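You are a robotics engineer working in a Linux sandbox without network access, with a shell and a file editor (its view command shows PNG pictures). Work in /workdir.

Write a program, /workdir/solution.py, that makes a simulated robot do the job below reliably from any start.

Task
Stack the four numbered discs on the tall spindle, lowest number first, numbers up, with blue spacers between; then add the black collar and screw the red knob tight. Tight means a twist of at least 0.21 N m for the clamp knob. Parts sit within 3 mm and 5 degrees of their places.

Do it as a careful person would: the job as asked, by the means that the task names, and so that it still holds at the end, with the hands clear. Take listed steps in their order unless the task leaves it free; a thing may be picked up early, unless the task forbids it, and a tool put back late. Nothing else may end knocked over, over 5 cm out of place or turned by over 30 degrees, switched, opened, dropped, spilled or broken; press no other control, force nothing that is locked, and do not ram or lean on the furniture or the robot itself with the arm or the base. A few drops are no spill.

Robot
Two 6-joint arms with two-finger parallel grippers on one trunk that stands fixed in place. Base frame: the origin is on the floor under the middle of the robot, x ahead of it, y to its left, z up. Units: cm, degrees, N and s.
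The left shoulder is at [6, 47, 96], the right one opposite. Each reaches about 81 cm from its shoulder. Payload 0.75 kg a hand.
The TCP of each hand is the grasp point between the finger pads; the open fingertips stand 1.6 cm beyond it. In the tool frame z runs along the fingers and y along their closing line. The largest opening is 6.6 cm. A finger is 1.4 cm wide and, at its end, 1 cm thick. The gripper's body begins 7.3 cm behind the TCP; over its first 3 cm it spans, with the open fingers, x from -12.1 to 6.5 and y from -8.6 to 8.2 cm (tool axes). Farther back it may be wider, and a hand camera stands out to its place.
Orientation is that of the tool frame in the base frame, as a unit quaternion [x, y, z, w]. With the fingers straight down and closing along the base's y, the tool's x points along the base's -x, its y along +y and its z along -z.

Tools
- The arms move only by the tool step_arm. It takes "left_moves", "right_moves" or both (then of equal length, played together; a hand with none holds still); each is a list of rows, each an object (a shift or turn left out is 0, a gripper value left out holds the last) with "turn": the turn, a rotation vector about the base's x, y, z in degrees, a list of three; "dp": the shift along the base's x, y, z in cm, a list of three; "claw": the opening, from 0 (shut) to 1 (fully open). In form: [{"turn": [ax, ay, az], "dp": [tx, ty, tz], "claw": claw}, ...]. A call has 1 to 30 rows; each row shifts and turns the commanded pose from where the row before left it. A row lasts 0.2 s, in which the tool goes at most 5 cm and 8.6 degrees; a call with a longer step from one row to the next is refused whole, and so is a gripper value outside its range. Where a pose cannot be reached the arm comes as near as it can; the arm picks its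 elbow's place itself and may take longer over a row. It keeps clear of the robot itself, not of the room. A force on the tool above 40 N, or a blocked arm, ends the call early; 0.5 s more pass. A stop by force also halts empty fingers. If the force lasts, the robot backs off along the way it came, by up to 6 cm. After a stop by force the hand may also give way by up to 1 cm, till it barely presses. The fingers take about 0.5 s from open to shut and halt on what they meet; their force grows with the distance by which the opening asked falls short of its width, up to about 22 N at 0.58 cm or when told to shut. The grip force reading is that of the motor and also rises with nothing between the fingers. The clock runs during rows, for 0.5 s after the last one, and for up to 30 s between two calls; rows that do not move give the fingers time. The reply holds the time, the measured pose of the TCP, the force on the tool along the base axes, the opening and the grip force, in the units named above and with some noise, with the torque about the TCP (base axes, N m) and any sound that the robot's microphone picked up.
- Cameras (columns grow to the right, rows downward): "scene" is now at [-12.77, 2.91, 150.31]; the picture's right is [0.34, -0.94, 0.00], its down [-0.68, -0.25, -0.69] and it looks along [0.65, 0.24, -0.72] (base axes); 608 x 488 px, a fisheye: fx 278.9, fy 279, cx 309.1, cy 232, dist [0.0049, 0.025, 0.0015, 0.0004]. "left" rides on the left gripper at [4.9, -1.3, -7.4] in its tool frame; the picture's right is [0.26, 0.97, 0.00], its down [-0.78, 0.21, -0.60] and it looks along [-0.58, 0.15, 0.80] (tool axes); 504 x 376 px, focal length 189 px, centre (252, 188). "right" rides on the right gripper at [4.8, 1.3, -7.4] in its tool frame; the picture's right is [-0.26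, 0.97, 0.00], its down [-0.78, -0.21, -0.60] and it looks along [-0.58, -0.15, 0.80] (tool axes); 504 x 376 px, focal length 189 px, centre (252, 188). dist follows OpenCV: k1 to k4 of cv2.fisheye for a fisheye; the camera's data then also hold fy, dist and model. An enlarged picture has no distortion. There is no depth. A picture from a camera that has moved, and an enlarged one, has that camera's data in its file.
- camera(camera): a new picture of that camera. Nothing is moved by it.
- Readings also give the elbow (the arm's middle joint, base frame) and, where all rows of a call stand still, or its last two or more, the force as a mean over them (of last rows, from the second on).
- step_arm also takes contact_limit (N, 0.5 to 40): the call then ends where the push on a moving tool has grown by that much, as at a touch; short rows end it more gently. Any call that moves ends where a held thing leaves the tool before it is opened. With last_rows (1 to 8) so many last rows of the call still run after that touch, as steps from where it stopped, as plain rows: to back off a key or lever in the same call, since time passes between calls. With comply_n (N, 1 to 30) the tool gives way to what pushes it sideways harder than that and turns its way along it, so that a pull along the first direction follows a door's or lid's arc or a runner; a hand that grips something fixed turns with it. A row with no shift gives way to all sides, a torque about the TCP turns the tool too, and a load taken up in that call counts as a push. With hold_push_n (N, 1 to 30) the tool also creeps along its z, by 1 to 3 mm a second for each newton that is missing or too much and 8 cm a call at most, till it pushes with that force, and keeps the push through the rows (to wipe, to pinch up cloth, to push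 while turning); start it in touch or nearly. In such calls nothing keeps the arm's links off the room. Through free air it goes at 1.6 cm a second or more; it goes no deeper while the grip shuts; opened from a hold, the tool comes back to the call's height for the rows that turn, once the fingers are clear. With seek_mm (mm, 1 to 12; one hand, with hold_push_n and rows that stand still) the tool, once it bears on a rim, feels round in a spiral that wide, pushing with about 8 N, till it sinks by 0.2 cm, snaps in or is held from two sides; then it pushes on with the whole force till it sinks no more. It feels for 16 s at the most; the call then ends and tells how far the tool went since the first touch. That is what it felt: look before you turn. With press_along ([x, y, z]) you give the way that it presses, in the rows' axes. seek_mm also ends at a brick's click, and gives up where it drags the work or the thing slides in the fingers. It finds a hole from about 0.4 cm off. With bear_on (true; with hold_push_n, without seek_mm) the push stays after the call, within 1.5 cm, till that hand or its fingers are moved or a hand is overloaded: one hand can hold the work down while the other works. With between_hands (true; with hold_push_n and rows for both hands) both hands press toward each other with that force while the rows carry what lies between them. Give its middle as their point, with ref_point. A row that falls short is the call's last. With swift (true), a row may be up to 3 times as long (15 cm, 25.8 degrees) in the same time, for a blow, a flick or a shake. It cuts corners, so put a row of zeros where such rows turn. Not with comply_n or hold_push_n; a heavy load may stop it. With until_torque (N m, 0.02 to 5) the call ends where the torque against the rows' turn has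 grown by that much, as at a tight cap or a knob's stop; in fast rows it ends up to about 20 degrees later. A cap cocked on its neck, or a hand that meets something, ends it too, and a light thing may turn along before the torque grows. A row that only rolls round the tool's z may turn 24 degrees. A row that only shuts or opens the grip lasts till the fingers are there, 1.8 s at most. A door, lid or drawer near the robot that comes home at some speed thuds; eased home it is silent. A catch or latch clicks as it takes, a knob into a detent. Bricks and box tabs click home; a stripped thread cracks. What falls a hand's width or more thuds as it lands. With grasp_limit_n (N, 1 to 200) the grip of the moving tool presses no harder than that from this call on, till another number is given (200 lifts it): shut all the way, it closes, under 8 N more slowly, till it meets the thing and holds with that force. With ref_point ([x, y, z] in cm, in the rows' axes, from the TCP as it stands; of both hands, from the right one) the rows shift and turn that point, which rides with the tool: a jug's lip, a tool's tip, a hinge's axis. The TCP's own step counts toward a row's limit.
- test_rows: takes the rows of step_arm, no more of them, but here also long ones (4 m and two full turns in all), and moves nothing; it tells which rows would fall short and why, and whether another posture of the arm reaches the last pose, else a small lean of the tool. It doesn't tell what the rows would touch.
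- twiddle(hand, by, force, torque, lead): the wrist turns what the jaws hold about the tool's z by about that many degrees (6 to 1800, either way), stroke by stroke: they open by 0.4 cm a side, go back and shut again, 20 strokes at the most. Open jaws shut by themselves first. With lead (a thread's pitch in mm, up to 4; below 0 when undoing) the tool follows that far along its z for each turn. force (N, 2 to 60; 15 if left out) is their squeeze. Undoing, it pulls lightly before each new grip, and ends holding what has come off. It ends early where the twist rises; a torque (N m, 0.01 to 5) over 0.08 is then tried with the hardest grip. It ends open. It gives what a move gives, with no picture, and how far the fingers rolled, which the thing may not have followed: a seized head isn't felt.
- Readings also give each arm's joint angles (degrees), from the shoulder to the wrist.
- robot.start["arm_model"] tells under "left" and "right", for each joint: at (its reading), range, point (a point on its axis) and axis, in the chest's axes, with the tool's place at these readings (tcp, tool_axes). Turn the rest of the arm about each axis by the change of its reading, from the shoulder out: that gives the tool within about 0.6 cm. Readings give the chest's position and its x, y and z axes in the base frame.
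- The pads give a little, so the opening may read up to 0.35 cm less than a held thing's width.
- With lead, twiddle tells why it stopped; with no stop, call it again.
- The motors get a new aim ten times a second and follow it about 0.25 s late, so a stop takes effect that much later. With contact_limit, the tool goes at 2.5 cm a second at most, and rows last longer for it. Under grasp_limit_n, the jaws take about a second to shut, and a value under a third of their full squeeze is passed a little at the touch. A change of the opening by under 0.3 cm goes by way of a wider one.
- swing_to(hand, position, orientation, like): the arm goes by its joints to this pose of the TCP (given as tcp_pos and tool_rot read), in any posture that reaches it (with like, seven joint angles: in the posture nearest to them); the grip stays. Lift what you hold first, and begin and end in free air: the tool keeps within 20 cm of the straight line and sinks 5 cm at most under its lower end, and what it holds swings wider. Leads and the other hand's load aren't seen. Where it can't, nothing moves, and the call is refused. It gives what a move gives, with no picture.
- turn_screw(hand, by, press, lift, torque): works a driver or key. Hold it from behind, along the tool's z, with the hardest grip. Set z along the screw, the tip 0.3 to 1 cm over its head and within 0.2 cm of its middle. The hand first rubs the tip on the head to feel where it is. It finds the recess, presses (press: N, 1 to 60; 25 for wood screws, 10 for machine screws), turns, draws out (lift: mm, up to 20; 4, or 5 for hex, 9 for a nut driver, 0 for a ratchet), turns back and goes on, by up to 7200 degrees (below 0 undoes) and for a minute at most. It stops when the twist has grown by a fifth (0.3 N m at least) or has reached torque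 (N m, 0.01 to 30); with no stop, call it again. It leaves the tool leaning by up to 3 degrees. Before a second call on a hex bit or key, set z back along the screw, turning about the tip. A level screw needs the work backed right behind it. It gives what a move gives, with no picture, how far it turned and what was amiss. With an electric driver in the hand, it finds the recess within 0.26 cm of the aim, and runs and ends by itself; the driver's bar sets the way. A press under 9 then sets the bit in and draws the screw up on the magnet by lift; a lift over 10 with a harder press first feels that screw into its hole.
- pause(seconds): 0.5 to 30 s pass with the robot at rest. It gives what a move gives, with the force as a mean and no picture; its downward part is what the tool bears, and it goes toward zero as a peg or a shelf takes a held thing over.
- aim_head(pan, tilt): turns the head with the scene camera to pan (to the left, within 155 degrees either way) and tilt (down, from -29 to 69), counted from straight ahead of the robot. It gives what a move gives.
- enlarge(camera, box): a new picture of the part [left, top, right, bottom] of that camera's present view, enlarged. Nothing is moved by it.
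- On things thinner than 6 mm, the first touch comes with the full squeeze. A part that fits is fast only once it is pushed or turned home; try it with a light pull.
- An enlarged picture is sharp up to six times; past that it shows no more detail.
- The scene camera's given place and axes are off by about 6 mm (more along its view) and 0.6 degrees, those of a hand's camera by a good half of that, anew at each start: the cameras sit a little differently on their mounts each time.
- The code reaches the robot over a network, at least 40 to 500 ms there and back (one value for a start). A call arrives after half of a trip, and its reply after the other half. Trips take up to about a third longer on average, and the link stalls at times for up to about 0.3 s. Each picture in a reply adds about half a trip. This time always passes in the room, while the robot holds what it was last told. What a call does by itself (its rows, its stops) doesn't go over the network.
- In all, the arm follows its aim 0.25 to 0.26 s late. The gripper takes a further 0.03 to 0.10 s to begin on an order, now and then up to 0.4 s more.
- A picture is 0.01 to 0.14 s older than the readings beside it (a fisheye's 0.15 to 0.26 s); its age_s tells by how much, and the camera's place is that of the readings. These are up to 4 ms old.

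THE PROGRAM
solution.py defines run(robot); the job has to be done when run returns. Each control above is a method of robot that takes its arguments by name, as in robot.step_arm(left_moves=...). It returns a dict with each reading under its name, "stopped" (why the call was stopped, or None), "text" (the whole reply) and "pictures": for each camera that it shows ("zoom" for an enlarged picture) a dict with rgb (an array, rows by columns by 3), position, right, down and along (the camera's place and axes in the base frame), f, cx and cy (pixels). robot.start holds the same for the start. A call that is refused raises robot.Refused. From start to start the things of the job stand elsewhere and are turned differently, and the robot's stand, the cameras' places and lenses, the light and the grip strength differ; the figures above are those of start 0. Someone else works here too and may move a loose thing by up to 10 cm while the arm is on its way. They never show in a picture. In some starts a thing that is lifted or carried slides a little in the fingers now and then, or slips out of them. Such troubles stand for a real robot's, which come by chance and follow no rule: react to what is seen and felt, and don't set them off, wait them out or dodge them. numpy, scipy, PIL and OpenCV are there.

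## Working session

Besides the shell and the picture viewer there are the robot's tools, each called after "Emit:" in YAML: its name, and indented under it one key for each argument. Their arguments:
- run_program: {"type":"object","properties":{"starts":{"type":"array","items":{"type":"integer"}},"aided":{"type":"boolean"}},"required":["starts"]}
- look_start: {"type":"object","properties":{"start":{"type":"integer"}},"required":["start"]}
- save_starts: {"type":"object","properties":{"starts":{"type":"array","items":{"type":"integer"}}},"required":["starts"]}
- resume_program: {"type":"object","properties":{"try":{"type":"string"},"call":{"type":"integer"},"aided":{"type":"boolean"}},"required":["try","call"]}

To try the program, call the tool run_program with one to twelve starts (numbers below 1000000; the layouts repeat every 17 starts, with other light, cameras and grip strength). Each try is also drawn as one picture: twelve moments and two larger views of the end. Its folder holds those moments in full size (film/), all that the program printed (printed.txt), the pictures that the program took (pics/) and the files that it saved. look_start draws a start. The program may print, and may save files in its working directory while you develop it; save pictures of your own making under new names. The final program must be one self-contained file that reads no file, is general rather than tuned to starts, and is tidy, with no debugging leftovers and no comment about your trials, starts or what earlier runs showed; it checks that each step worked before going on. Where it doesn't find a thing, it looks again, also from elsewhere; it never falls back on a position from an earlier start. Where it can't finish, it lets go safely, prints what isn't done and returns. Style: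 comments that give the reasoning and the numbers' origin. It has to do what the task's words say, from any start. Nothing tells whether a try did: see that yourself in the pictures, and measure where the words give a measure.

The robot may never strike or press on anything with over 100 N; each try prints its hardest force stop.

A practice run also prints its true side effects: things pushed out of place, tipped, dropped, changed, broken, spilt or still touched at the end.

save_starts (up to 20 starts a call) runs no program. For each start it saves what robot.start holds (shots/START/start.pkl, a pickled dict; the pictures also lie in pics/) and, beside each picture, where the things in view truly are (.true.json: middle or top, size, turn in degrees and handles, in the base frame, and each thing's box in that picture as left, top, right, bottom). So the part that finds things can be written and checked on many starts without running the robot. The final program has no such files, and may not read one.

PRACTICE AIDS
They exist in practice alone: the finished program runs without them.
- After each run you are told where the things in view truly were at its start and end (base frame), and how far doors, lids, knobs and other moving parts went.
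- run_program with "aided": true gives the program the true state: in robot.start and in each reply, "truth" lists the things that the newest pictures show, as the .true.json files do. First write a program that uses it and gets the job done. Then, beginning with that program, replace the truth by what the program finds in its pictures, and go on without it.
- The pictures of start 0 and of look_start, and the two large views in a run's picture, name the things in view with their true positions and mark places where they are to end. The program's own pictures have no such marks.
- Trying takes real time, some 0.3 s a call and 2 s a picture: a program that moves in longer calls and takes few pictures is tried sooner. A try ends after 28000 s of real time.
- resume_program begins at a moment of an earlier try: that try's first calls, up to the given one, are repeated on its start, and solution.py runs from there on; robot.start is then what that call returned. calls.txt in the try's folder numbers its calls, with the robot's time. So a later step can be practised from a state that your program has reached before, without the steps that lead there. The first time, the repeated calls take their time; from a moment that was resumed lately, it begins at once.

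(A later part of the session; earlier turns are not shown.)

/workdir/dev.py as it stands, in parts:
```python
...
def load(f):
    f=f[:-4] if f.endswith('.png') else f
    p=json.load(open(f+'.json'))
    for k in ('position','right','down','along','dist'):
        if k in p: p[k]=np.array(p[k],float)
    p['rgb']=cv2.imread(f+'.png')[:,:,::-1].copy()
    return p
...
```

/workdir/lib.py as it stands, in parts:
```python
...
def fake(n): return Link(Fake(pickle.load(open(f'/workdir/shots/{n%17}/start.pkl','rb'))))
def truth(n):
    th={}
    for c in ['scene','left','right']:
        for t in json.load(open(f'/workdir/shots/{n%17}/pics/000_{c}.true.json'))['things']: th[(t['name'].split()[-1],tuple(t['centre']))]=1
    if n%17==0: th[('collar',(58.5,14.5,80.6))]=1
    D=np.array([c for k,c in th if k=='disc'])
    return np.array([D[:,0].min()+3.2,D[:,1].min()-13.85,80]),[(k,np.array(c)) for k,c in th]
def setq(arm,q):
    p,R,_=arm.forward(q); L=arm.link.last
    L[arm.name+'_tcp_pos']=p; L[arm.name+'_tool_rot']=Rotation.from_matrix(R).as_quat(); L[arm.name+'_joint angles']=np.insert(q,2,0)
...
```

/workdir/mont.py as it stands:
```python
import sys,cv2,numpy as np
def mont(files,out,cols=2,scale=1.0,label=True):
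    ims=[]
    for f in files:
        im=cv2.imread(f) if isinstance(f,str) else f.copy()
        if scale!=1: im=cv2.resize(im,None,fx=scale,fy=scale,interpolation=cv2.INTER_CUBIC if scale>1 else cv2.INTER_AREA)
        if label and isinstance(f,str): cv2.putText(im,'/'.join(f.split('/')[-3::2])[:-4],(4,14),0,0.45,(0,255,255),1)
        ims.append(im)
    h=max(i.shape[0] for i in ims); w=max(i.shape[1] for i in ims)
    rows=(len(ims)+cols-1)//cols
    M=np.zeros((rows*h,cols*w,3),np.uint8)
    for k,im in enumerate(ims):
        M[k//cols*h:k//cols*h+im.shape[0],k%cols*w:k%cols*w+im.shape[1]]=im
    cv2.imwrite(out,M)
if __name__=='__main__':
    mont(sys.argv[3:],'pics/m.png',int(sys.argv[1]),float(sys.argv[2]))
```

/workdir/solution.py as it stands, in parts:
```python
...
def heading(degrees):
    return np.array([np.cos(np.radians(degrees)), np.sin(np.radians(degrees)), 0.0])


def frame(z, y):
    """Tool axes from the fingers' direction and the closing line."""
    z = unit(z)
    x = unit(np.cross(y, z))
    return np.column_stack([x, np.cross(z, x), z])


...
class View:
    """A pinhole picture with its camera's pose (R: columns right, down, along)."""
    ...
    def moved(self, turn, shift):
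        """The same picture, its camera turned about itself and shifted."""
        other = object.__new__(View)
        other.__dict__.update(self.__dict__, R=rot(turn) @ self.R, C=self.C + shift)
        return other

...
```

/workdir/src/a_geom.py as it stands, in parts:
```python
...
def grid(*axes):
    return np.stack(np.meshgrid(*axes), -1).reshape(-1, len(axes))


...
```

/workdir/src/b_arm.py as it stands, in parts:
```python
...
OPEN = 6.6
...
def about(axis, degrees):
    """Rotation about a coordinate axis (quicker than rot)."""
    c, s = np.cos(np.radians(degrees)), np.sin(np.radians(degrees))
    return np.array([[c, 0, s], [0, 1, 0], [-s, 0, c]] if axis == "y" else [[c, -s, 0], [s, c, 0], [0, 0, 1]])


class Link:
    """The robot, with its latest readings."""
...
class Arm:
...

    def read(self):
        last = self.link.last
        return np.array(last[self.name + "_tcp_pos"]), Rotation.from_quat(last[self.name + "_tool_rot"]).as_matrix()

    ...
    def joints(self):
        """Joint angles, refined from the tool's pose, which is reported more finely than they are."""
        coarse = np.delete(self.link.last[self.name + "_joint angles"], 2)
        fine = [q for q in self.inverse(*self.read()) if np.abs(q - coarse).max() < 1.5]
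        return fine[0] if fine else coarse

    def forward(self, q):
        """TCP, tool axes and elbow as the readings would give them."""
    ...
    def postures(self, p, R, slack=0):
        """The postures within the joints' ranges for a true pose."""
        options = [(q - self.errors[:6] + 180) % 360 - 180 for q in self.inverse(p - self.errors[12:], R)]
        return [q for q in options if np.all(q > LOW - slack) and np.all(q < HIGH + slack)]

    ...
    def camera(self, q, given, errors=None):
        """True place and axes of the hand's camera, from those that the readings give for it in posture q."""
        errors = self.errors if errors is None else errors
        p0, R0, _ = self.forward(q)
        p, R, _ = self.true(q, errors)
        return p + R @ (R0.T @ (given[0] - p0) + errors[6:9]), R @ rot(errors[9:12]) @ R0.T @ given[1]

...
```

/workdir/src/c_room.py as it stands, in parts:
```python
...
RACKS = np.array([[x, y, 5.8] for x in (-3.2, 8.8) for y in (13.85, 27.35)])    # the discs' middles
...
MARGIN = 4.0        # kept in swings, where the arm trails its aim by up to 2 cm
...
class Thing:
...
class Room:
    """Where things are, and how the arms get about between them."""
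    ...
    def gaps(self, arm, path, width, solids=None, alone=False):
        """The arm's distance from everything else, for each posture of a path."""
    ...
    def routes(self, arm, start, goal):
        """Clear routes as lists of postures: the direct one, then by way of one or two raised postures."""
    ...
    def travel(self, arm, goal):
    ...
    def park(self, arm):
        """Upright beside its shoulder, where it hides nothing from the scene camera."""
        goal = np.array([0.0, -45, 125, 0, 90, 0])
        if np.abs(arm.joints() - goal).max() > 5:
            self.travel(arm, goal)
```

```bash
cd /workdir; sed -i 's/goal = np.array(\[0.0, -45, 125, 0, 90, 0\])/goal = np.array([0.0, -50, 120, 0, 100, 0])/' src/c_room.py
cat > src/d_see.py <<'E'


# ---------------------------------------------------------------- seeing

# The scene camera's stated errors: 0.6 degrees, and 0.6 cm or somewhat more.
SCENE_SPREAD = np.diag([0.7] * 3 + [0.8] * 3)


def fingers(p, R, width, margin):
    """Corner points of the two wedge-shaped fingers."""
    corners = np.array([[x * (half + margin), width / 2 + y, z] for x in (-1, 1)
                        for half, thick, z in ((0.47, 0.2, 1.6 + margin), (2.7, 3.2, -4.5), (2.7, 3.2, -7))
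                        for y in (-margin, thick + margin)])
    return [p + corners * [1, s, 1] @ R.T for s in (-1, 1)]


class Eyes:
    """Takes pictures and gives them their true camera poses."""

    def __init__(self, room):
        self.room, self.link = room, room.link
        self.correction = np.zeros(6)       # of the scene camera's pose
        self.lenses = dict(self.link.last["pictures"])

    def aim_head(self):
        self.link.call("aim_head", pan=-3, tilt=52)     # at the middle of where the hands can reach
        self.lenses["scene"] = self.link.call("camera", camera="scene")["pictures"]["scene"]

    def take(self, name, C, R, points):
        """The camera's picture, enlarged to show the points if there are any."""
        if points is None:
            return self.link.call("camera", camera=name)["pictures"][name]
        lens = self.lenses[name]
        d = (points - C) @ R
        r = np.hypot(d[:, 0], d[:, 1]) + 1e-9
        angle = np.arctan2(r, d[:, 2])
        if "dist" in lens:
            off = angle * np.polyval(np.r_[lens["dist"][::-1], 1], angle ** 2)
        else:
            off = np.tan(np.minimum(angle, 1.2))
        uv = [lens["cx"], lens["cy"]] + lens["f"] * d[:, :2] * (off / r)[:, None]
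        size = np.array(lens["rgb"].shape[1::-1])
        half = np.clip(np.ptp(uv, axis=0) / 2, size[0] / 14, size / 2)      # sharpness ends at six times
        middle = np.clip((uv.min(0) + uv.max(0)) / 2, half, size - half)
        box = [int(v) for v in np.r_[middle - half, middle + half]]
        return self.link.call("enlarge", camera=name, box=box)["pictures"]["zoom"]

    def scene(self, points):
        """An enlargement from the scene camera that shows those points, with the arms blanked out."""
        lens = View(self.lenses["scene"]).moved(self.correction)
        return View(self.take("scene", lens.C, lens.R, points)).moved(self.correction)

    def hand(self, arm, points=None):
        """A picture from the arm's camera."""
        start = self.link.robot.start
        first = View(start["pictures"][arm.name])
        p0, R0 = arm.read(start)
        p, R = arm.read()
        C, axes = arm.camera(arm.joints(), (p + R @ R0.T @ (first.C - p0), R @ R0.T @ first.R))
        view = View(self.take(arm.name, C, axes, points))
        C, axes = arm.camera(arm.joints(), (view.C, view.R))
        return view.but(C=C, R=axes, given=(view.C, view.R))
E
python3 - <<'E'
s=open('/workdir/src/b_arm.py').read()
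s=s.replace('''    def read(self):
        last = self.link.last
''','''    def read(self, reply=None):
        last = reply or self.link.last
''')
open('/workdir/src/b_arm.py','w').write(s)
E
cat > src/e_job.py <<'E'


def lookouts(room, arm, target, plan):
    """Clear postures that point the tool at a target, for each (bearing from the shoulder's side, lean, roll)."""
    home = np.degrees(np.arctan2(*(arm.shoulder - target)[1::-1]))
    near = arm.joints()
    for bearing, lean, roll in plan:
        options = []
        for more, away in itertools.product((0, 10, 20), (22, 26, 30)):
            side = heading(home + arm.side * bearing)
            z = -np.sin(np.radians(lean + more)) * side - np.cos(np.radians(lean + more)) * Z
            R = frame(z, np.cross(side, Z)) @ about("z", roll)
            options = [q for q in arm.postures(target - away * z, R) if room.gaps(arm, [q], OPEN)[0] > MARGIN]
            if options:
                near = min(options, key=lambda q: np.abs(q - near).sum())
                yield near
                break
E
cat > src/x2.py <<'E'
import pickle
np.set_printoptions(precision=2,suppress=True,linewidth=170)
def run(robot):
    link=Link(robot); room=Room(link); eyes=Eyes(room); log=[]; out=open('log.txt','w')
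    D=np.array([t['centre'] for t in robot.start['truth'] if 'disc' in t['name']]); S=np.array([D[:,0].min()+3.2,D[:,1].min()-13.85,80])
    call=link.call
    def rec(name,**k):
        r=call(name,**k)
        if r.get('pictures'): log.append((name,k,{a:b for a,b in r.items() if a!='text'}))
        return r
    link.call=rec
    for a in(room.right,room.left): room.park(a)
    eyes.aim_head()
    eyes.scene(grid([18,68],[-55,42],[80,92]))
    eyes.scene(S+grid([-12,16],[-8,39],[0,8]))
    eyes.scene(S+grid([-3.2,8.8],[8,33],[4,12]))
    eyes.scene(S+grid([-12,18],[-36,0],[0,2]))
    eyes.scene(S+grid([-4,4],[-6,6],[4,17]))
    room.foot=S; room.loose=[Thing('disc',c) for c in S+RACKS]
    for a,T in((room.right,S+[0,0,2]),(room.left,S+[3,19,2])):
        for q in lookouts(room,a,T,[(0,20,0),(0,20,90),(0,20,-90),(0,20,160),(45,50,180),(-35,50,0),(50,50,-70),(0,55,70)]):
            try: room.travel(a,q)
            except Trouble as e: print(e,file=out); continue
            print(a.name,q,a.joints()-q,link.last['time_s'],file=out)
            eyes.hand(a)
        room.park(a)
    pickle.dump((S,log),open('log.pkl','wb'))
E
cat > build.sh <<'E'
#!/bin/bash
# build.sh [extra dev files]: solution.py = src/[a-h]_*.py + extras
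cd /workdir; cat src/[a-h]_*.py "$@" > solution.py; python3 -m py_compile solution.py && wc -l solution.py
E
chmod +x build.sh; ./build.sh src/x2.py
python3 - <<'E'
exec(open('/workdir/lib.py').read())
for n in (0,1,4,5,13,14):
    r=Room(fake(n)); S,_=truth(n); r.foot=S; r.loose=[Thing('disc',c) for c in S+RACKS]
    for a in(r.left,r.right): setq(a,np.array([0.0, -50, 120, 0, 100, 0]))
    for a,T in((r.right,S+[0,0,2]),(r.left,S+[3,19,2])):
        for q in lookouts(r,a,T,[(0,20,0),(0,20,90),(0,20,-90),(0,20,160),(45,50,180),(-35,50,0),(50,50,-70),(0,55,70)]):
            t=time.time(); ro=next(r.routes(a,a.joints(),q),None); setq(a,q)
            if n in(0,5) or not ro or len(ro)>1: print(n,a.name,q.round(),(a.forward(q)[0]-S).round(),ro and len(ro),round(time.time()-t,2))
        setq(a,np.array([0.0, -50, 120, 0, 100, 0]))
E
```

```text
690 solution.py
0 right [51. 18. 74.  0. 68. -0.] [-5. -6. 23.] 1 0.01
0 right [51. 18. 74.  0. 68. 90.] [-5. -6. 23.] 1 0.01
0 right [ 51.  18.  74.   0.  68. -90.] [-5. -6. 23.] 1 0.03
0 right [ 51.  18.  74.   0.  68. 160.] [-5. -6. 23.] 1 0.03
0 right [ 83.  21.  95. -56.  64. -77.] [-17.  -2.  16.] 1 0.03
0 right [  22.   12.  109.   61.   52. -101.] [ -1. -17.  16.] 2 0.1
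0 right [  84.   25.   87.  126.  -70. -147.] [-17.  -0.  16.] 2 0.14
0 right [ 51.  -6. 138.   0.  -8.  70.] [-11. -14.  15.] 1 0.04
0 left [ 36.  -2. 101.   0.  61.  -0.] [-3. 23. 23.] 1 0.01
0 left [ 36.  -2. 101.   0.  61. -90.] [-3. 23. 23.] 1 0.01
0 left [ 36.  -2. 101.   0.  61.  90.] [-3. 23. 23.] 1 0.04
0 left [  36.   -2.  101.    0.   61. -160.] [-3. 23. 23.] 1 0.04
0 left [ 76.   7. 115. -56.  67. -66.] [-14.  16.  16.] 1 0.02
0 left [  -3.   -2.  127.   61.   57. -111.] [-3. 35. 16.] 2 0.09
0 left [ 76.  11. 109. 126. -72.   5.] [-13.  15.  16.] 2 0.12
0 left [ 36. -27. 157.  -0.  -5. -70.] [-12.  29.  15.] 1 0.02
1 right [ -14.  -16.  142.   54.   70. -120.] [ -3. -17.  16.] 2 0.14
1 right [ 100.   -1.  126.  131.  -78. -124.] [-17.   2.  16.] 2 0.19
1 left [  27.    9.  113.   61.   53. -103.] [ 4. 36. 16.] 2 0.23
4 right [  -8.   -7.  133.   60.   60. -114.] [ -6. -16.  16.] 2 0.13
4 right [  80.    7.  115.  127.  -73. -132.] [-16.   4.  16.] 2 0.16
4 left [ 24.  17. 101.  59.  52. -96.] [ 2. 36. 16.] 2 0.13
5 right [37.  5. 93.  0. 62. -0.] [-6. -5. 23.] 1 0.02
5 right [37.  5. 93.  0. 62. 90.] [-6. -5. 23.] 1 0.02
5 right [ 37.   5.  93.   0.  62. -90.] [-6. -5. 23.] 1 0.04
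5 right [ 37.   5.  93.   0.  62. 160.] [-6. -5. 23.] 1 0.05
5 right [ 74.  11. 110. -57.  66. -70.] [-17.   2.  16.] 1 0.05
5 right [   2.    2.  122.   62.   55. -108.] [ -5. -16.  16.] 2 0.13
5 right [  75.   16.  103.  126.  -71. -139.] [-16.   4.  16.] 2 0.32
5 right [ 37. -19. 151.  -0.  -7.  70.] [-14. -11.  15.] 1 0.04
5 left [44. 25. 63.  0. 72.  0.] [-2. 24. 23.] 1 0.02
5 left [ 44.  25.  63.   0.  72. -90.] [-2. 24. 23.] 1 0.02
5 left [44. 25. 63.  0. 72. 90.] [-2. 24. 23.] 1 0.04
5 left [  44.   25.   63.    0.   72. -160.] [-2. 24. 23.] 1 0.05
5 left [ 74.  25.  87. -55.  64. -81.] [-14.  19.  16.] 1 0.02
5 left [ 17.  16. 102.  59.  52. -97.] [-0. 36. 16.] 2 0.13
5 left [ 75.  30.  79. 127. -71. -11.] [-14.  17.  16.] 1 0.03
5 left [ 44.  -0. 132.  -0.  -7. -70.] [-10.  32.  15.] 1 0.02
13 right [   9.    6.  116.   62.   53. -105.] [ -4. -16.  16.] 2 0.08
13 right [  76.   20.   96.  126.  -70. -142.] [-17.   3.  16.] 2 0.11
13 left [  11.   12.  109.   61.   52. -101.] [-1. 35. 16.] 2 0.15
14 right [  18.   -2.  127.   61.   57. -110.] [  1. -17.  16.] 2 0.13
14 right [  97.   12.  108.  126.  -71. -136.] [-17.  -2.  16.] 2 0.23
14 left [   4.   -8.  133.   60.   61. -114.] [ 1. 36. 16.] 2 0.16
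14 left [ 94.   7. 116. 127. -73.   9.] [-14.  18.  16.] 2 0.11
```

Emit:
run_program:
  starts: [17,18,19,20,21,22,23,7,25,26,30,32]
  aided: true

```text
start 17: the program ran to its end; ended at 68 s after 47 calls; force stops 0; side effects: none; picture: runs/008_start17/film.png
truly, at the start (base frame, cm): numbered disc middle [51.8, 13.3, 85.8], turned -90.0 degrees; spacer middle [49.9, -6.2, 80.9], turned -114.0 degrees; numbered disc middle [39.8, 26.8, 85.8], turned -90.0 degrees; spacer middle [50.5, -12.6, 80.9], turned 120.0 degrees; numbered disc middle [39.8, 13.3, 85.8], turned -90.0 degrees; spacer middle [40.4, -24.7, 80.9], turned 47.0 degrees; numbered disc middle [51.8, 26.8, 85.8], turned -90.0 degrees; clamp knob middle [50.2, -23.0, 81.0], turned 146.0 degrees
truly, at the end (base frame, cm): numbered disc middle [51.8, 13.3, 85.8], turned -90.0 degrees; spacer middle [49.9, -6.2, 80.9], turned -114.0 degrees; numbered disc middle [39.8, 26.8, 85.8], turned -90.0 degrees; spacer middle [50.5, -12.6, 80.9], turned 120.0 degrees; numbered disc middle [39.8, 13.3, 85.8], turned -90.0 degrees; spacer middle [40.4, -24.7, 80.9], turned 47.0 degrees; numbered disc middle [51.8, 26.8, 85.8], turned -90.0 degrees; clamp knob middle [50.2, -23.0, 81.0], turned 146.0 degrees

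start 18: the program ran to its end; ended at 63 s after 46 calls; force stops 0; side effects: none; picture: runs/008_start18/film.png
truly, at the start (base frame, cm): numbered disc middle [41.8, -6.7, 85.8], turned -90.0 degrees; spacer middle [32.7, -30.6, 80.9], turned 106.0 degrees; numbered disc middle [29.8, 6.8, 85.8], turned -90.0 degrees; spacer middle [28.5, -35.7, 80.9], turned -90.0 degrees; numbered disc middle [29.8, -6.7, 85.8], turned -90.0 degrees; spacer middle [28.5, -41.9, 80.9], turned -90.0 degrees; numbered disc middle [41.8, 6.8, 85.8], turned -90.0 degrees; clamp collar middle [42.7, -41.7, 80.6], turned -171.0 degrees; clamp knob middle [39.4, -33.3, 81.0], turned -138.0 degrees
truly, at the end (base frame, cm): numbered disc middle [41.8, -6.7, 85.8], turned -90.0 degrees; spacer middle [32.7, -30.6, 80.9], turned 106.0 degrees; numbered disc middle [29.8, 6.8, 85.8], turned -90.0 degrees; spacer middle [28.5, -35.7, 80.9], turned -90.0 degrees; numbered disc middle [29.8, -6.7, 85.8], turned -90.0 degrees; spacer middle [28.5, -41.9, 80.9], turned -90.0 degrees; numbered disc middle [41.8, 6.8, 85.8], turned -90.0 degrees; clamp collar middle [42.7, -41.7, 80.6], turned -171.0 degrees; clamp knob middle [39.4, -33.3, 81.0], turned -138.0 degrees

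start 19: the program ran to its end; ended at 75 s after 47 calls; force stops 0; side effects: none; picture: runs/008_start19/film.png
truly, at the start (base frame, cm): numbered disc middle [41.8, 3.3, 85.8], turned -90.0 degrees; spacer middle [28.7, -17.3, 80.9], turned 99.0 degrees; numbered disc middle [29.8, 16.8, 85.8], turned -90.0 degrees; spacer middle [28.5, -25.7, 80.9], turned -90.0 degrees; numbered disc middle [29.8, 3.3, 85.8], turned -90.0 degrees; spacer middle [28.5, -31.9, 80.9], turned -90.0 degrees; numbered disc middle [41.8, 16.8, 85.8], turned -90.0 degrees; clamp collar middle [36.7, 3.2, 80.6], turned 45.0 degrees; clamp knob middle [34.0, -34.4, 81.0], turned 152.0 degrees
truly, at the end (base frame, cm): numbered disc middle [41.8, 3.3, 85.8], turned -90.0 degrees; spacer middle [28.7, -17.3, 80.9], turned 99.0 degrees; numbered disc middle [29.8, 16.8, 85.8], turned -90.0 degrees; spacer middle [28.5, -25.7, 80.9], turned -90.0 degrees; numbered disc middle [29.8, 3.3, 85.8], turned -90.0 degrees; spacer middle [28.5, -31.9, 80.9], turned -90.0 degrees; numbered disc middle [41.8, 16.8, 85.8], turned -90.0 degrees; clamp collar middle [36.7, 3.2, 80.6], turned 45.0 degrees; clamp knob middle [34.0, -34.4, 81.0], turned 152.0 degrees

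start 20: the program ran to its end; ended at 69 s after 46 calls; force stops 0; side effects: none; picture: runs/008_start20/film.png
truly, at the start (base frame, cm): numbered disc middle [51.8, -1.7, 85.8], turned -90.0 degrees; spacer middle [38.5, -24.5, 80.9], turned -90.0 degrees; numbered disc middle [39.8, 11.8, 85.8], turned -90.0 degrees; spacer middle [37.4, -34.6, 80.9], turned -178.0 degrees; numbered disc middle [39.8, -1.7, 85.8], turned -90.0 degrees; spacer middle [37.3, -45.3, 80.9], turned -31.0 degrees; numbered disc middle [51.8, 11.8, 85.8], turned -90.0 degrees; clamp collar middle [53.4, -29.3, 80.6], turned 59.0 degrees; clamp knob middle [37.7, -12.7, 81.0], turned 172.0 degrees
truly, at the end (base frame, cm): numbered disc middle [51.8, -1.7, 85.8], turned -90.0 degrees; spacer middle [38.5, -24.5, 80.9], turned -90.0 degrees; numbered disc middle [39.8, 11.8, 85.8], turned -90.0 degrees; spacer middle [37.4, -34.6, 80.9], turned -178.0 degrees; numbered disc middle [39.8, -1.7, 85.8], turned -90.0 degrees; spacer middle [37.3, -45.3, 80.9], turned -31.0 degrees; numbered disc middle [51.8, 11.8, 85.8], turned -90.0 degrees; clamp collar middle [53.4, -29.3, 80.6], turned 59.0 degrees; clamp knob middle [37.7, -12.7, 81.0], turned 172.0 degrees

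start 21: the program ran to its end; ended at 66 s after 46 calls; force stops 0; side effects: none; picture: runs/008_start21/film.png
truly, at the start (base frame, cm): numbered disc middle [51.8, -6.7, 85.8], turned -90.0 degrees; spacer middle [38.6, -31.0, 80.9], turned -90.0 degrees; numbered disc middle [39.8, 6.8, 85.8], turned -90.0 degrees; spacer middle [38.5, -35.7, 80.9], turned -90.0 degrees; numbered disc middle [39.8, -6.7, 85.8], turned -90.0 degrees; spacer middle [38.5, -41.9, 80.9], turned -90.0 degrees; numbered disc middle [51.8, 6.8, 85.8], turned -90.0 degrees; clamp collar middle [49.6, -18.0, 80.6], turned 120.0 degrees; clamp knob middle [45.3, -33.1, 81.0], turned 26.0 degrees
truly, at the end (base frame, cm): numbered disc middle [51.8, -6.7, 85.8], turned -90.0 degrees; spacer middle [38.6, -31.0, 80.9], turned -90.0 degrees; numbered disc middle [39.8, 6.8, 85.8], turned -90.0 degrees; spacer middle [38.5, -35.7, 80.9], turned -90.0 degrees; numbered disc middle [39.8, -6.7, 85.8], turned -90.0 degrees; spacer middle [38.5, -41.9, 80.9], turned -90.0 degrees; numbered disc middle [51.8, 6.8, 85.8], turned -90.0 degrees; clamp collar middle [49.6, -18.0, 80.6], turned 120.0 degrees; clamp knob middle [45.3, -33.1, 81.0], turned 26.0 degrees

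start 22: the program ran to its end; ended at 63 s after 46 calls; force stops 0; side effects: none; picture: runs/008_start22/film.png
truly, at the start (base frame, cm): numbered disc middle [56.8, -1.7, 85.8], turned -90.0 degrees; spacer middle [43.5, -24.5, 80.9], turned -90.0 degrees; numbered disc middle [44.8, 11.8, 85.8], turned -90.0 degrees; spacer middle [43.5, -30.7, 80.9], turned -90.0 degrees; numbered disc middle [44.8, -1.7, 85.8], turned -90.0 degrees; spacer middle [43.5, -36.9, 80.9], turned -90.0 degrees; numbered disc middle [56.8, 11.8, 85.8], turned -90.0 degrees; clamp collar middle [60.4, -25.2, 80.6], turned -88.0 degrees; clamp knob middle [58.7, -33.4, 81.0], turned 175.0 degrees
truly, at the end (base frame, cm): numbered disc middle [56.8, -1.7, 85.8], turned -90.0 degrees; spacer middle [43.5, -24.5, 80.9], turned -90.0 degrees; numbered disc middle [44.8, 11.8, 85.8], turned -90.0 degrees; spacer middle [43.5, -30.7, 80.9], turned -90.0 degrees; numbered disc middle [44.8, -1.7, 85.8], turned -90.0 degrees; spacer middle [43.5, -36.9, 80.9], turned -90.0 degrees; numbered disc middle [56.8, 11.8, 85.8], turned -90.0 degrees; clamp collar middle [60.4, -25.2, 80.6], turned -88.0 degrees; clamp knob middle [58.7, -33.4, 81.0], turned 175.0 degrees

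start 23: the program ran to its end; ended at 73 s after 46 calls; force stops 0; side effects: none; picture: runs/008_start23/film.png
truly, at the start (base frame, cm): numbered disc middle [51.8, 3.3, 85.8], turned -90.0 degrees; spacer middle [38.5, -19.5, 80.9], turned -90.0 degrees; numbered disc middle [39.8, 16.8, 85.8], turned -90.0 degrees; spacer middle [38.5, -25.7, 80.9], turned -90.0 degrees; numbered disc middle [39.8, 3.3, 85.8], turned -90.0 degrees; spacer middle [37.4, -38.3, 80.9], turned -126.0 degrees; numbered disc middle [51.8, 16.8, 85.8], turned -90.0 degrees; clamp collar middle [45.0, 0.0, 80.6], turned 57.0 degrees; clamp knob middle [56.1, -37.6, 81.0], turned -119.0 degrees
truly, at the end (base frame, cm): numbered disc middle [51.8, 3.3, 85.8], turned -90.0 degrees; spacer middle [38.5, -19.5, 80.9], turned -90.0 degrees; numbered disc middle [39.8, 16.8, 85.8], turned -90.0 degrees; spacer middle [38.5, -25.7, 80.9], turned -90.0 degrees; numbered disc middle [39.8, 3.3, 85.8], turned -90.0 degrees; spacer middle [37.4, -38.3, 80.9], turned -126.0 degrees; numbered disc middle [51.8, 16.8, 85.8], turned -90.0 degrees; clamp collar middle [45.0, 0.0, 80.6], turned 57.0 degrees; clamp knob middle [56.1, -37.6, 81.0], turned -119.0 degrees

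start 7: the program ran to its end; ended at 72 s after 46 calls; force stops 0; side effects: none; picture: runs/008_start7/film.png
truly, at the start (base frame, cm): numbered disc middle [41.8, -1.7, 85.8], turned -90.0 degrees; spacer middle [28.5, -24.5, 80.9], turned -90.0 degrees; numbered disc middle [29.8, 11.8, 85.8], turned -90.0 degrees; spacer middle [26.9, -29.2, 80.9], turned -95.0 degrees; numbered disc middle [29.8, -1.7, 85.8], turned -90.0 degrees; spacer middle [27.1, -38.5, 80.9], turned -12.0 degrees; numbered disc middle [41.8, 11.8, 85.8], turned -90.0 degrees; clamp collar middle [34.2, 5.1, 80.6], turned 22.0 degrees; clamp knob middle [40.4, -19.1, 81.0], turned -17.0 degrees
truly, at the end (base frame, cm): numbered disc middle [41.8, -1.7, 85.8], turned -90.0 degrees; spacer middle [28.5, -24.5, 80.9], turned -90.0 degrees; numbered disc middle [29.8, 11.8, 85.8], turned -90.0 degrees; spacer middle [26.9, -29.2, 80.9], turned -95.0 degrees; numbered disc middle [29.8, -1.7, 85.8], turned -90.0 degrees; spacer middle [27.1, -38.5, 80.9], turned -12.0 degrees; numbered disc middle [41.8, 11.8, 85.8], turned -90.0 degrees; clamp collar middle [34.2, 5.1, 80.6], turned 22.0 degrees; clamp knob middle [40.4, -19.1, 81.0], turned -17.0 degrees

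start 25: the program ran to its end; ended at 74 s after 46 calls; force stops 0; side effects: none; picture: runs/008_start25/film.png
truly, at the start (base frame, cm): numbered disc middle [46.8, -1.7, 85.8], turned -90.0 degrees; spacer middle [33.5, -24.5, 80.9], turned -90.0 degrees; numbered disc middle [34.8, 11.8, 85.8], turned -90.0 degrees; spacer middle [33.6, -32.7, 80.9], turned -90.0 degrees; numbered disc middle [34.8, -1.7, 85.8], turned -90.0 degrees; spacer middle [45.6, -47.2, 80.9], turned -132.0 degrees; numbered disc middle [46.8, 11.8, 85.8], turned -90.0 degrees; clamp collar middle [57.6, -7.4, 80.6], turned 163.0 degrees; clamp knob middle [56.5, -17.7, 81.0], turned 176.0 degrees
truly, at the end (base frame, cm): numbered disc middle [46.8, -1.7, 85.8], turned -90.0 degrees; spacer middle [33.5, -24.5, 80.9], turned -90.0 degrees; numbered disc middle [34.8, 11.8, 85.8], turned -90.0 degrees; spacer middle [33.6, -32.7, 80.9], turned -90.0 degrees; numbered disc middle [34.8, -1.7, 85.8], turned -90.0 degrees; spacer middle [45.6, -47.2, 80.9], turned -132.0 degrees; numbered disc middle [46.8, 11.8, 85.8], turned -90.0 degrees; clamp collar middle [57.6, -7.4, 80.6], turned 163.0 degrees; clamp knob middle [56.5, -17.7, 81.0], turned 176.0 degrees

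start 26: the program ran to its end; ended at 72 s after 46 calls; force stops 0; side effects: none; picture: runs/008_start26/film.png
truly, at the start (base frame, cm): numbered disc middle [46.8, -1.7, 85.8], turned -90.0 degrees; spacer middle [35.3, -25.9, 80.9], turned -115.0 degrees; numbered disc middle [34.8, 11.8, 85.8], turned -90.0 degrees; spacer middle [35.8, -31.7, 80.9], turned -98.0 degrees; numbered disc middle [34.8, -1.7, 85.8], turned -90.0 degrees; spacer middle [33.6, -43.2, 80.9], turned -118.0 degrees; numbered disc middle [46.8, 11.8, 85.8], turned -90.0 degrees; clamp collar middle [51.0, -19.6, 80.6], turned 173.0 degrees; clamp knob middle [48.3, -11.7, 81.0], turned 18.0 degrees
truly, at the end (base frame, cm): numbered disc middle [46.8, -1.7, 85.8], turned -90.0 degrees; spacer middle [35.3, -25.9, 80.9], turned -115.0 degrees; numbered disc middle [34.8, 11.8, 85.8], turned -90.0 degrees; spacer middle [35.8, -31.7, 80.9], turned -98.0 degrees; numbered disc middle [34.8, -1.7, 85.8], turned -90.0 degrees; spacer middle [33.6, -43.2, 80.9], turned -118.0 degrees; numbered disc middle [46.8, 11.8, 85.8], turned -90.0 degrees; clamp collar middle [51.0, -19.6, 80.6], turned 173.0 degrees; clamp knob middle [48.3, -11.7, 81.0], turned 18.0 degrees

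start 30: the program ran to its end; ended at 70 s after 46 calls; force stops 0; side effects: none; picture: runs/008_start30/film.png
truly, at the start (base frame, cm): numbered disc middle [56.8, 3.3, 85.8], turned -90.0 degrees; spacer middle [43.5, -19.5, 80.9], turned -90.0 degrees; numbered disc middle [44.8, 16.8, 85.8], turned -90.0 degrees; spacer middle [43.5, -25.7, 80.9], turned -90.0 degrees; numbered disc middle [44.8, 3.3, 85.8], turned -90.0 degrees; spacer middle [45.4, -33.8, 80.9], turned 146.0 degrees; numbered disc middle [56.8, 16.8, 85.8], turned -90.0 degrees; clamp collar middle [53.7, -19.1, 80.6], turned -74.0 degrees; clamp knob middle [52.6, -35.6, 81.0], turned -35.0 degrees
truly, at the end (base frame, cm): numbered disc middle [56.8, 3.3, 85.8], turned -90.0 degrees; spacer middle [43.5, -19.5, 80.9], turned -90.0 degrees; numbered disc middle [44.8, 16.8, 85.8], turned -90.0 degrees; spacer middle [43.5, -25.7, 80.9], turned -90.0 degrees; numbered disc middle [44.8, 3.3, 85.8], turned -90.0 degrees; spacer middle [45.4, -33.8, 80.9], turned 146.0 degrees; numbered disc middle [56.8, 16.8, 85.8], turned -90.0 degrees; clamp collar middle [53.7, -19.1, 80.6], turned -74.0 degrees; clamp knob middle [52.6, -35.6, 81.0], turned -35.0 degrees

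start 32: the program ran to its end; ended at 66 s after 47 calls; force stops 0; side effects: none; picture: runs/008_start32/film.png
truly, at the start (base frame, cm): numbered disc middle [46.8, 3.3, 85.8], turned -90.0 degrees; spacer middle [33.5, -19.5, 80.9], turned -90.0 degrees; numbered disc middle [34.8, 16.8, 85.8], turned -90.0 degrees; spacer middle [33.5, -25.7, 80.9], turned -90.0 degrees; numbered disc middle [34.8, 3.3, 85.8], turned -90.0 degrees; spacer middle [31.4, -41.4, 80.9], turned -88.0 degrees; numbered disc middle [46.8, 16.8, 85.8], turned -90.0 degrees; clamp collar middle [57.4, -9.2, 80.6], turned -77.0 degrees; clamp knob middle [43.0, 1.0, 81.0], turned 62.0 degrees
truly, at the end (base frame, cm): numbered disc middle [46.8, 3.3, 85.8], turned -90.0 degrees; spacer middle [33.5, -19.5, 80.9], turned -90.0 degrees; numbered disc middle [34.8, 16.8, 85.8], turned -90.0 degrees; spacer middle [33.5, -25.7, 80.9], turned -90.0 degrees; numbered disc middle [34.8, 3.3, 85.8], turned -90.0 degrees; spacer middle [31.4, -41.4, 80.9], turned -88.0 degrees; numbered disc middle [46.8, 16.8, 85.8], turned -90.0 degrees; clamp collar middle [57.4, -9.2, 80.6], turned -77.0 degrees; clamp knob middle [43.0, 1.0, 81.0], turned 62.0 degrees
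```

```bash
cd /workdir
python3 - <<'E'
exec(open('/workdir/lib.py').read())
ims=[]
for n in (7,30):
    S,L=pickle.load(open(f'runs/008_start{n}/log.pkl','rb'))
    print([(c,k.get('box'),list(r['pictures'].values())[0]['rgb'].shape) for c,k,r in L[:7]])
    ims+=[list(r['pictures'].values())[0]['rgb'][:,:,::-1].copy() for c,k,r in L[:6]]
mont(ims,'pics/m.png',4,.66)
E
```

```text
[('camera', None, (488, 608, 3)), ('enlarge', [139, 153, 497, 301], (608, 608, 3)), ('enlarge', [209, 195, 390, 293], (608, 608, 3)), ('enlarge', [231, 188, 327, 275], (608, 608, 3)), ('enlarge', [343, 201, 469, 288], (608, 608, 3)), ('enlarge', [314, 186, 401, 273], (608, 608, 3)), ('camera', None, (376, 504, 3))]
[('camera', None, (488, 608, 3)), ('enlarge', [139, 152, 498, 301], (608, 608, 3)), ('enlarge', [201, 164, 363, 251], (608, 608, 3)), ('enlarge', [220, 151, 307, 238], (608, 608, 3)), ('enlarge', [324, 166, 441, 253], (608, 608, 3)), ('enlarge', [290, 149, 376, 235], (608, 608, 3)), ('camera', None, (376, 504, 3))]
```

View /workdir/pics/m.png

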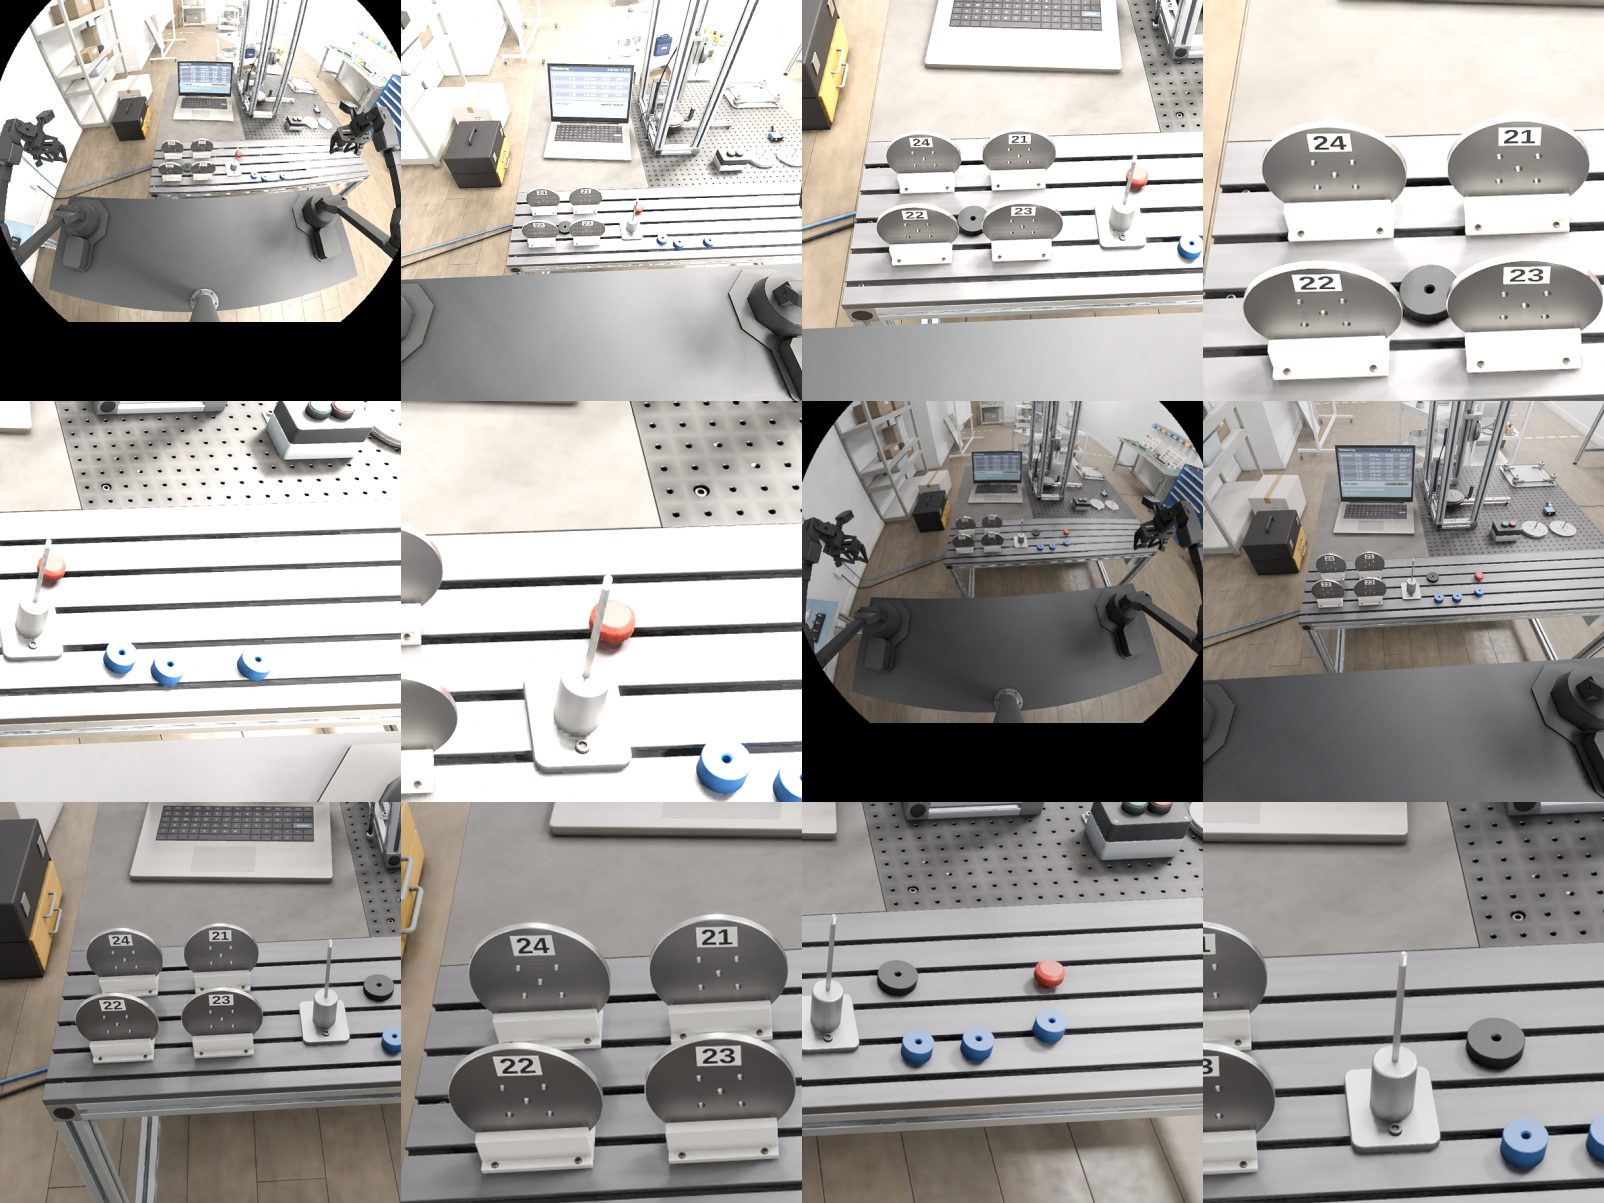

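```bash
cd /workdir; python3 - <<'E'
exec(open('/workdir/lib.py').read())
ims=[]
for n in [17, 18, 19, 20, 21, 22, 23, 7, 25, 26, 30, 32]:
    S,L=pickle.load(open(f'runs/008_start{n}/log.pkl','rb'))
    ims+=[list(r['pictures'].values())[0]['rgb'][90:560,:,::-1].copy() for c,k,r in L[3:4]]
mont(ims,'pics/m.png',4,.55)
ims=[]
for n in (7,):
    S,L=pickle.load(open(f'runs/008_start{n}/log.pkl','rb'))
    ims+=[list(r['pictures'].values())[0]['rgb'][:,:,::-1].copy() for c,k,r in L[6:]]
mont(ims,'pics/m2.png',4,.75)
E
```

```text
(no output)
```

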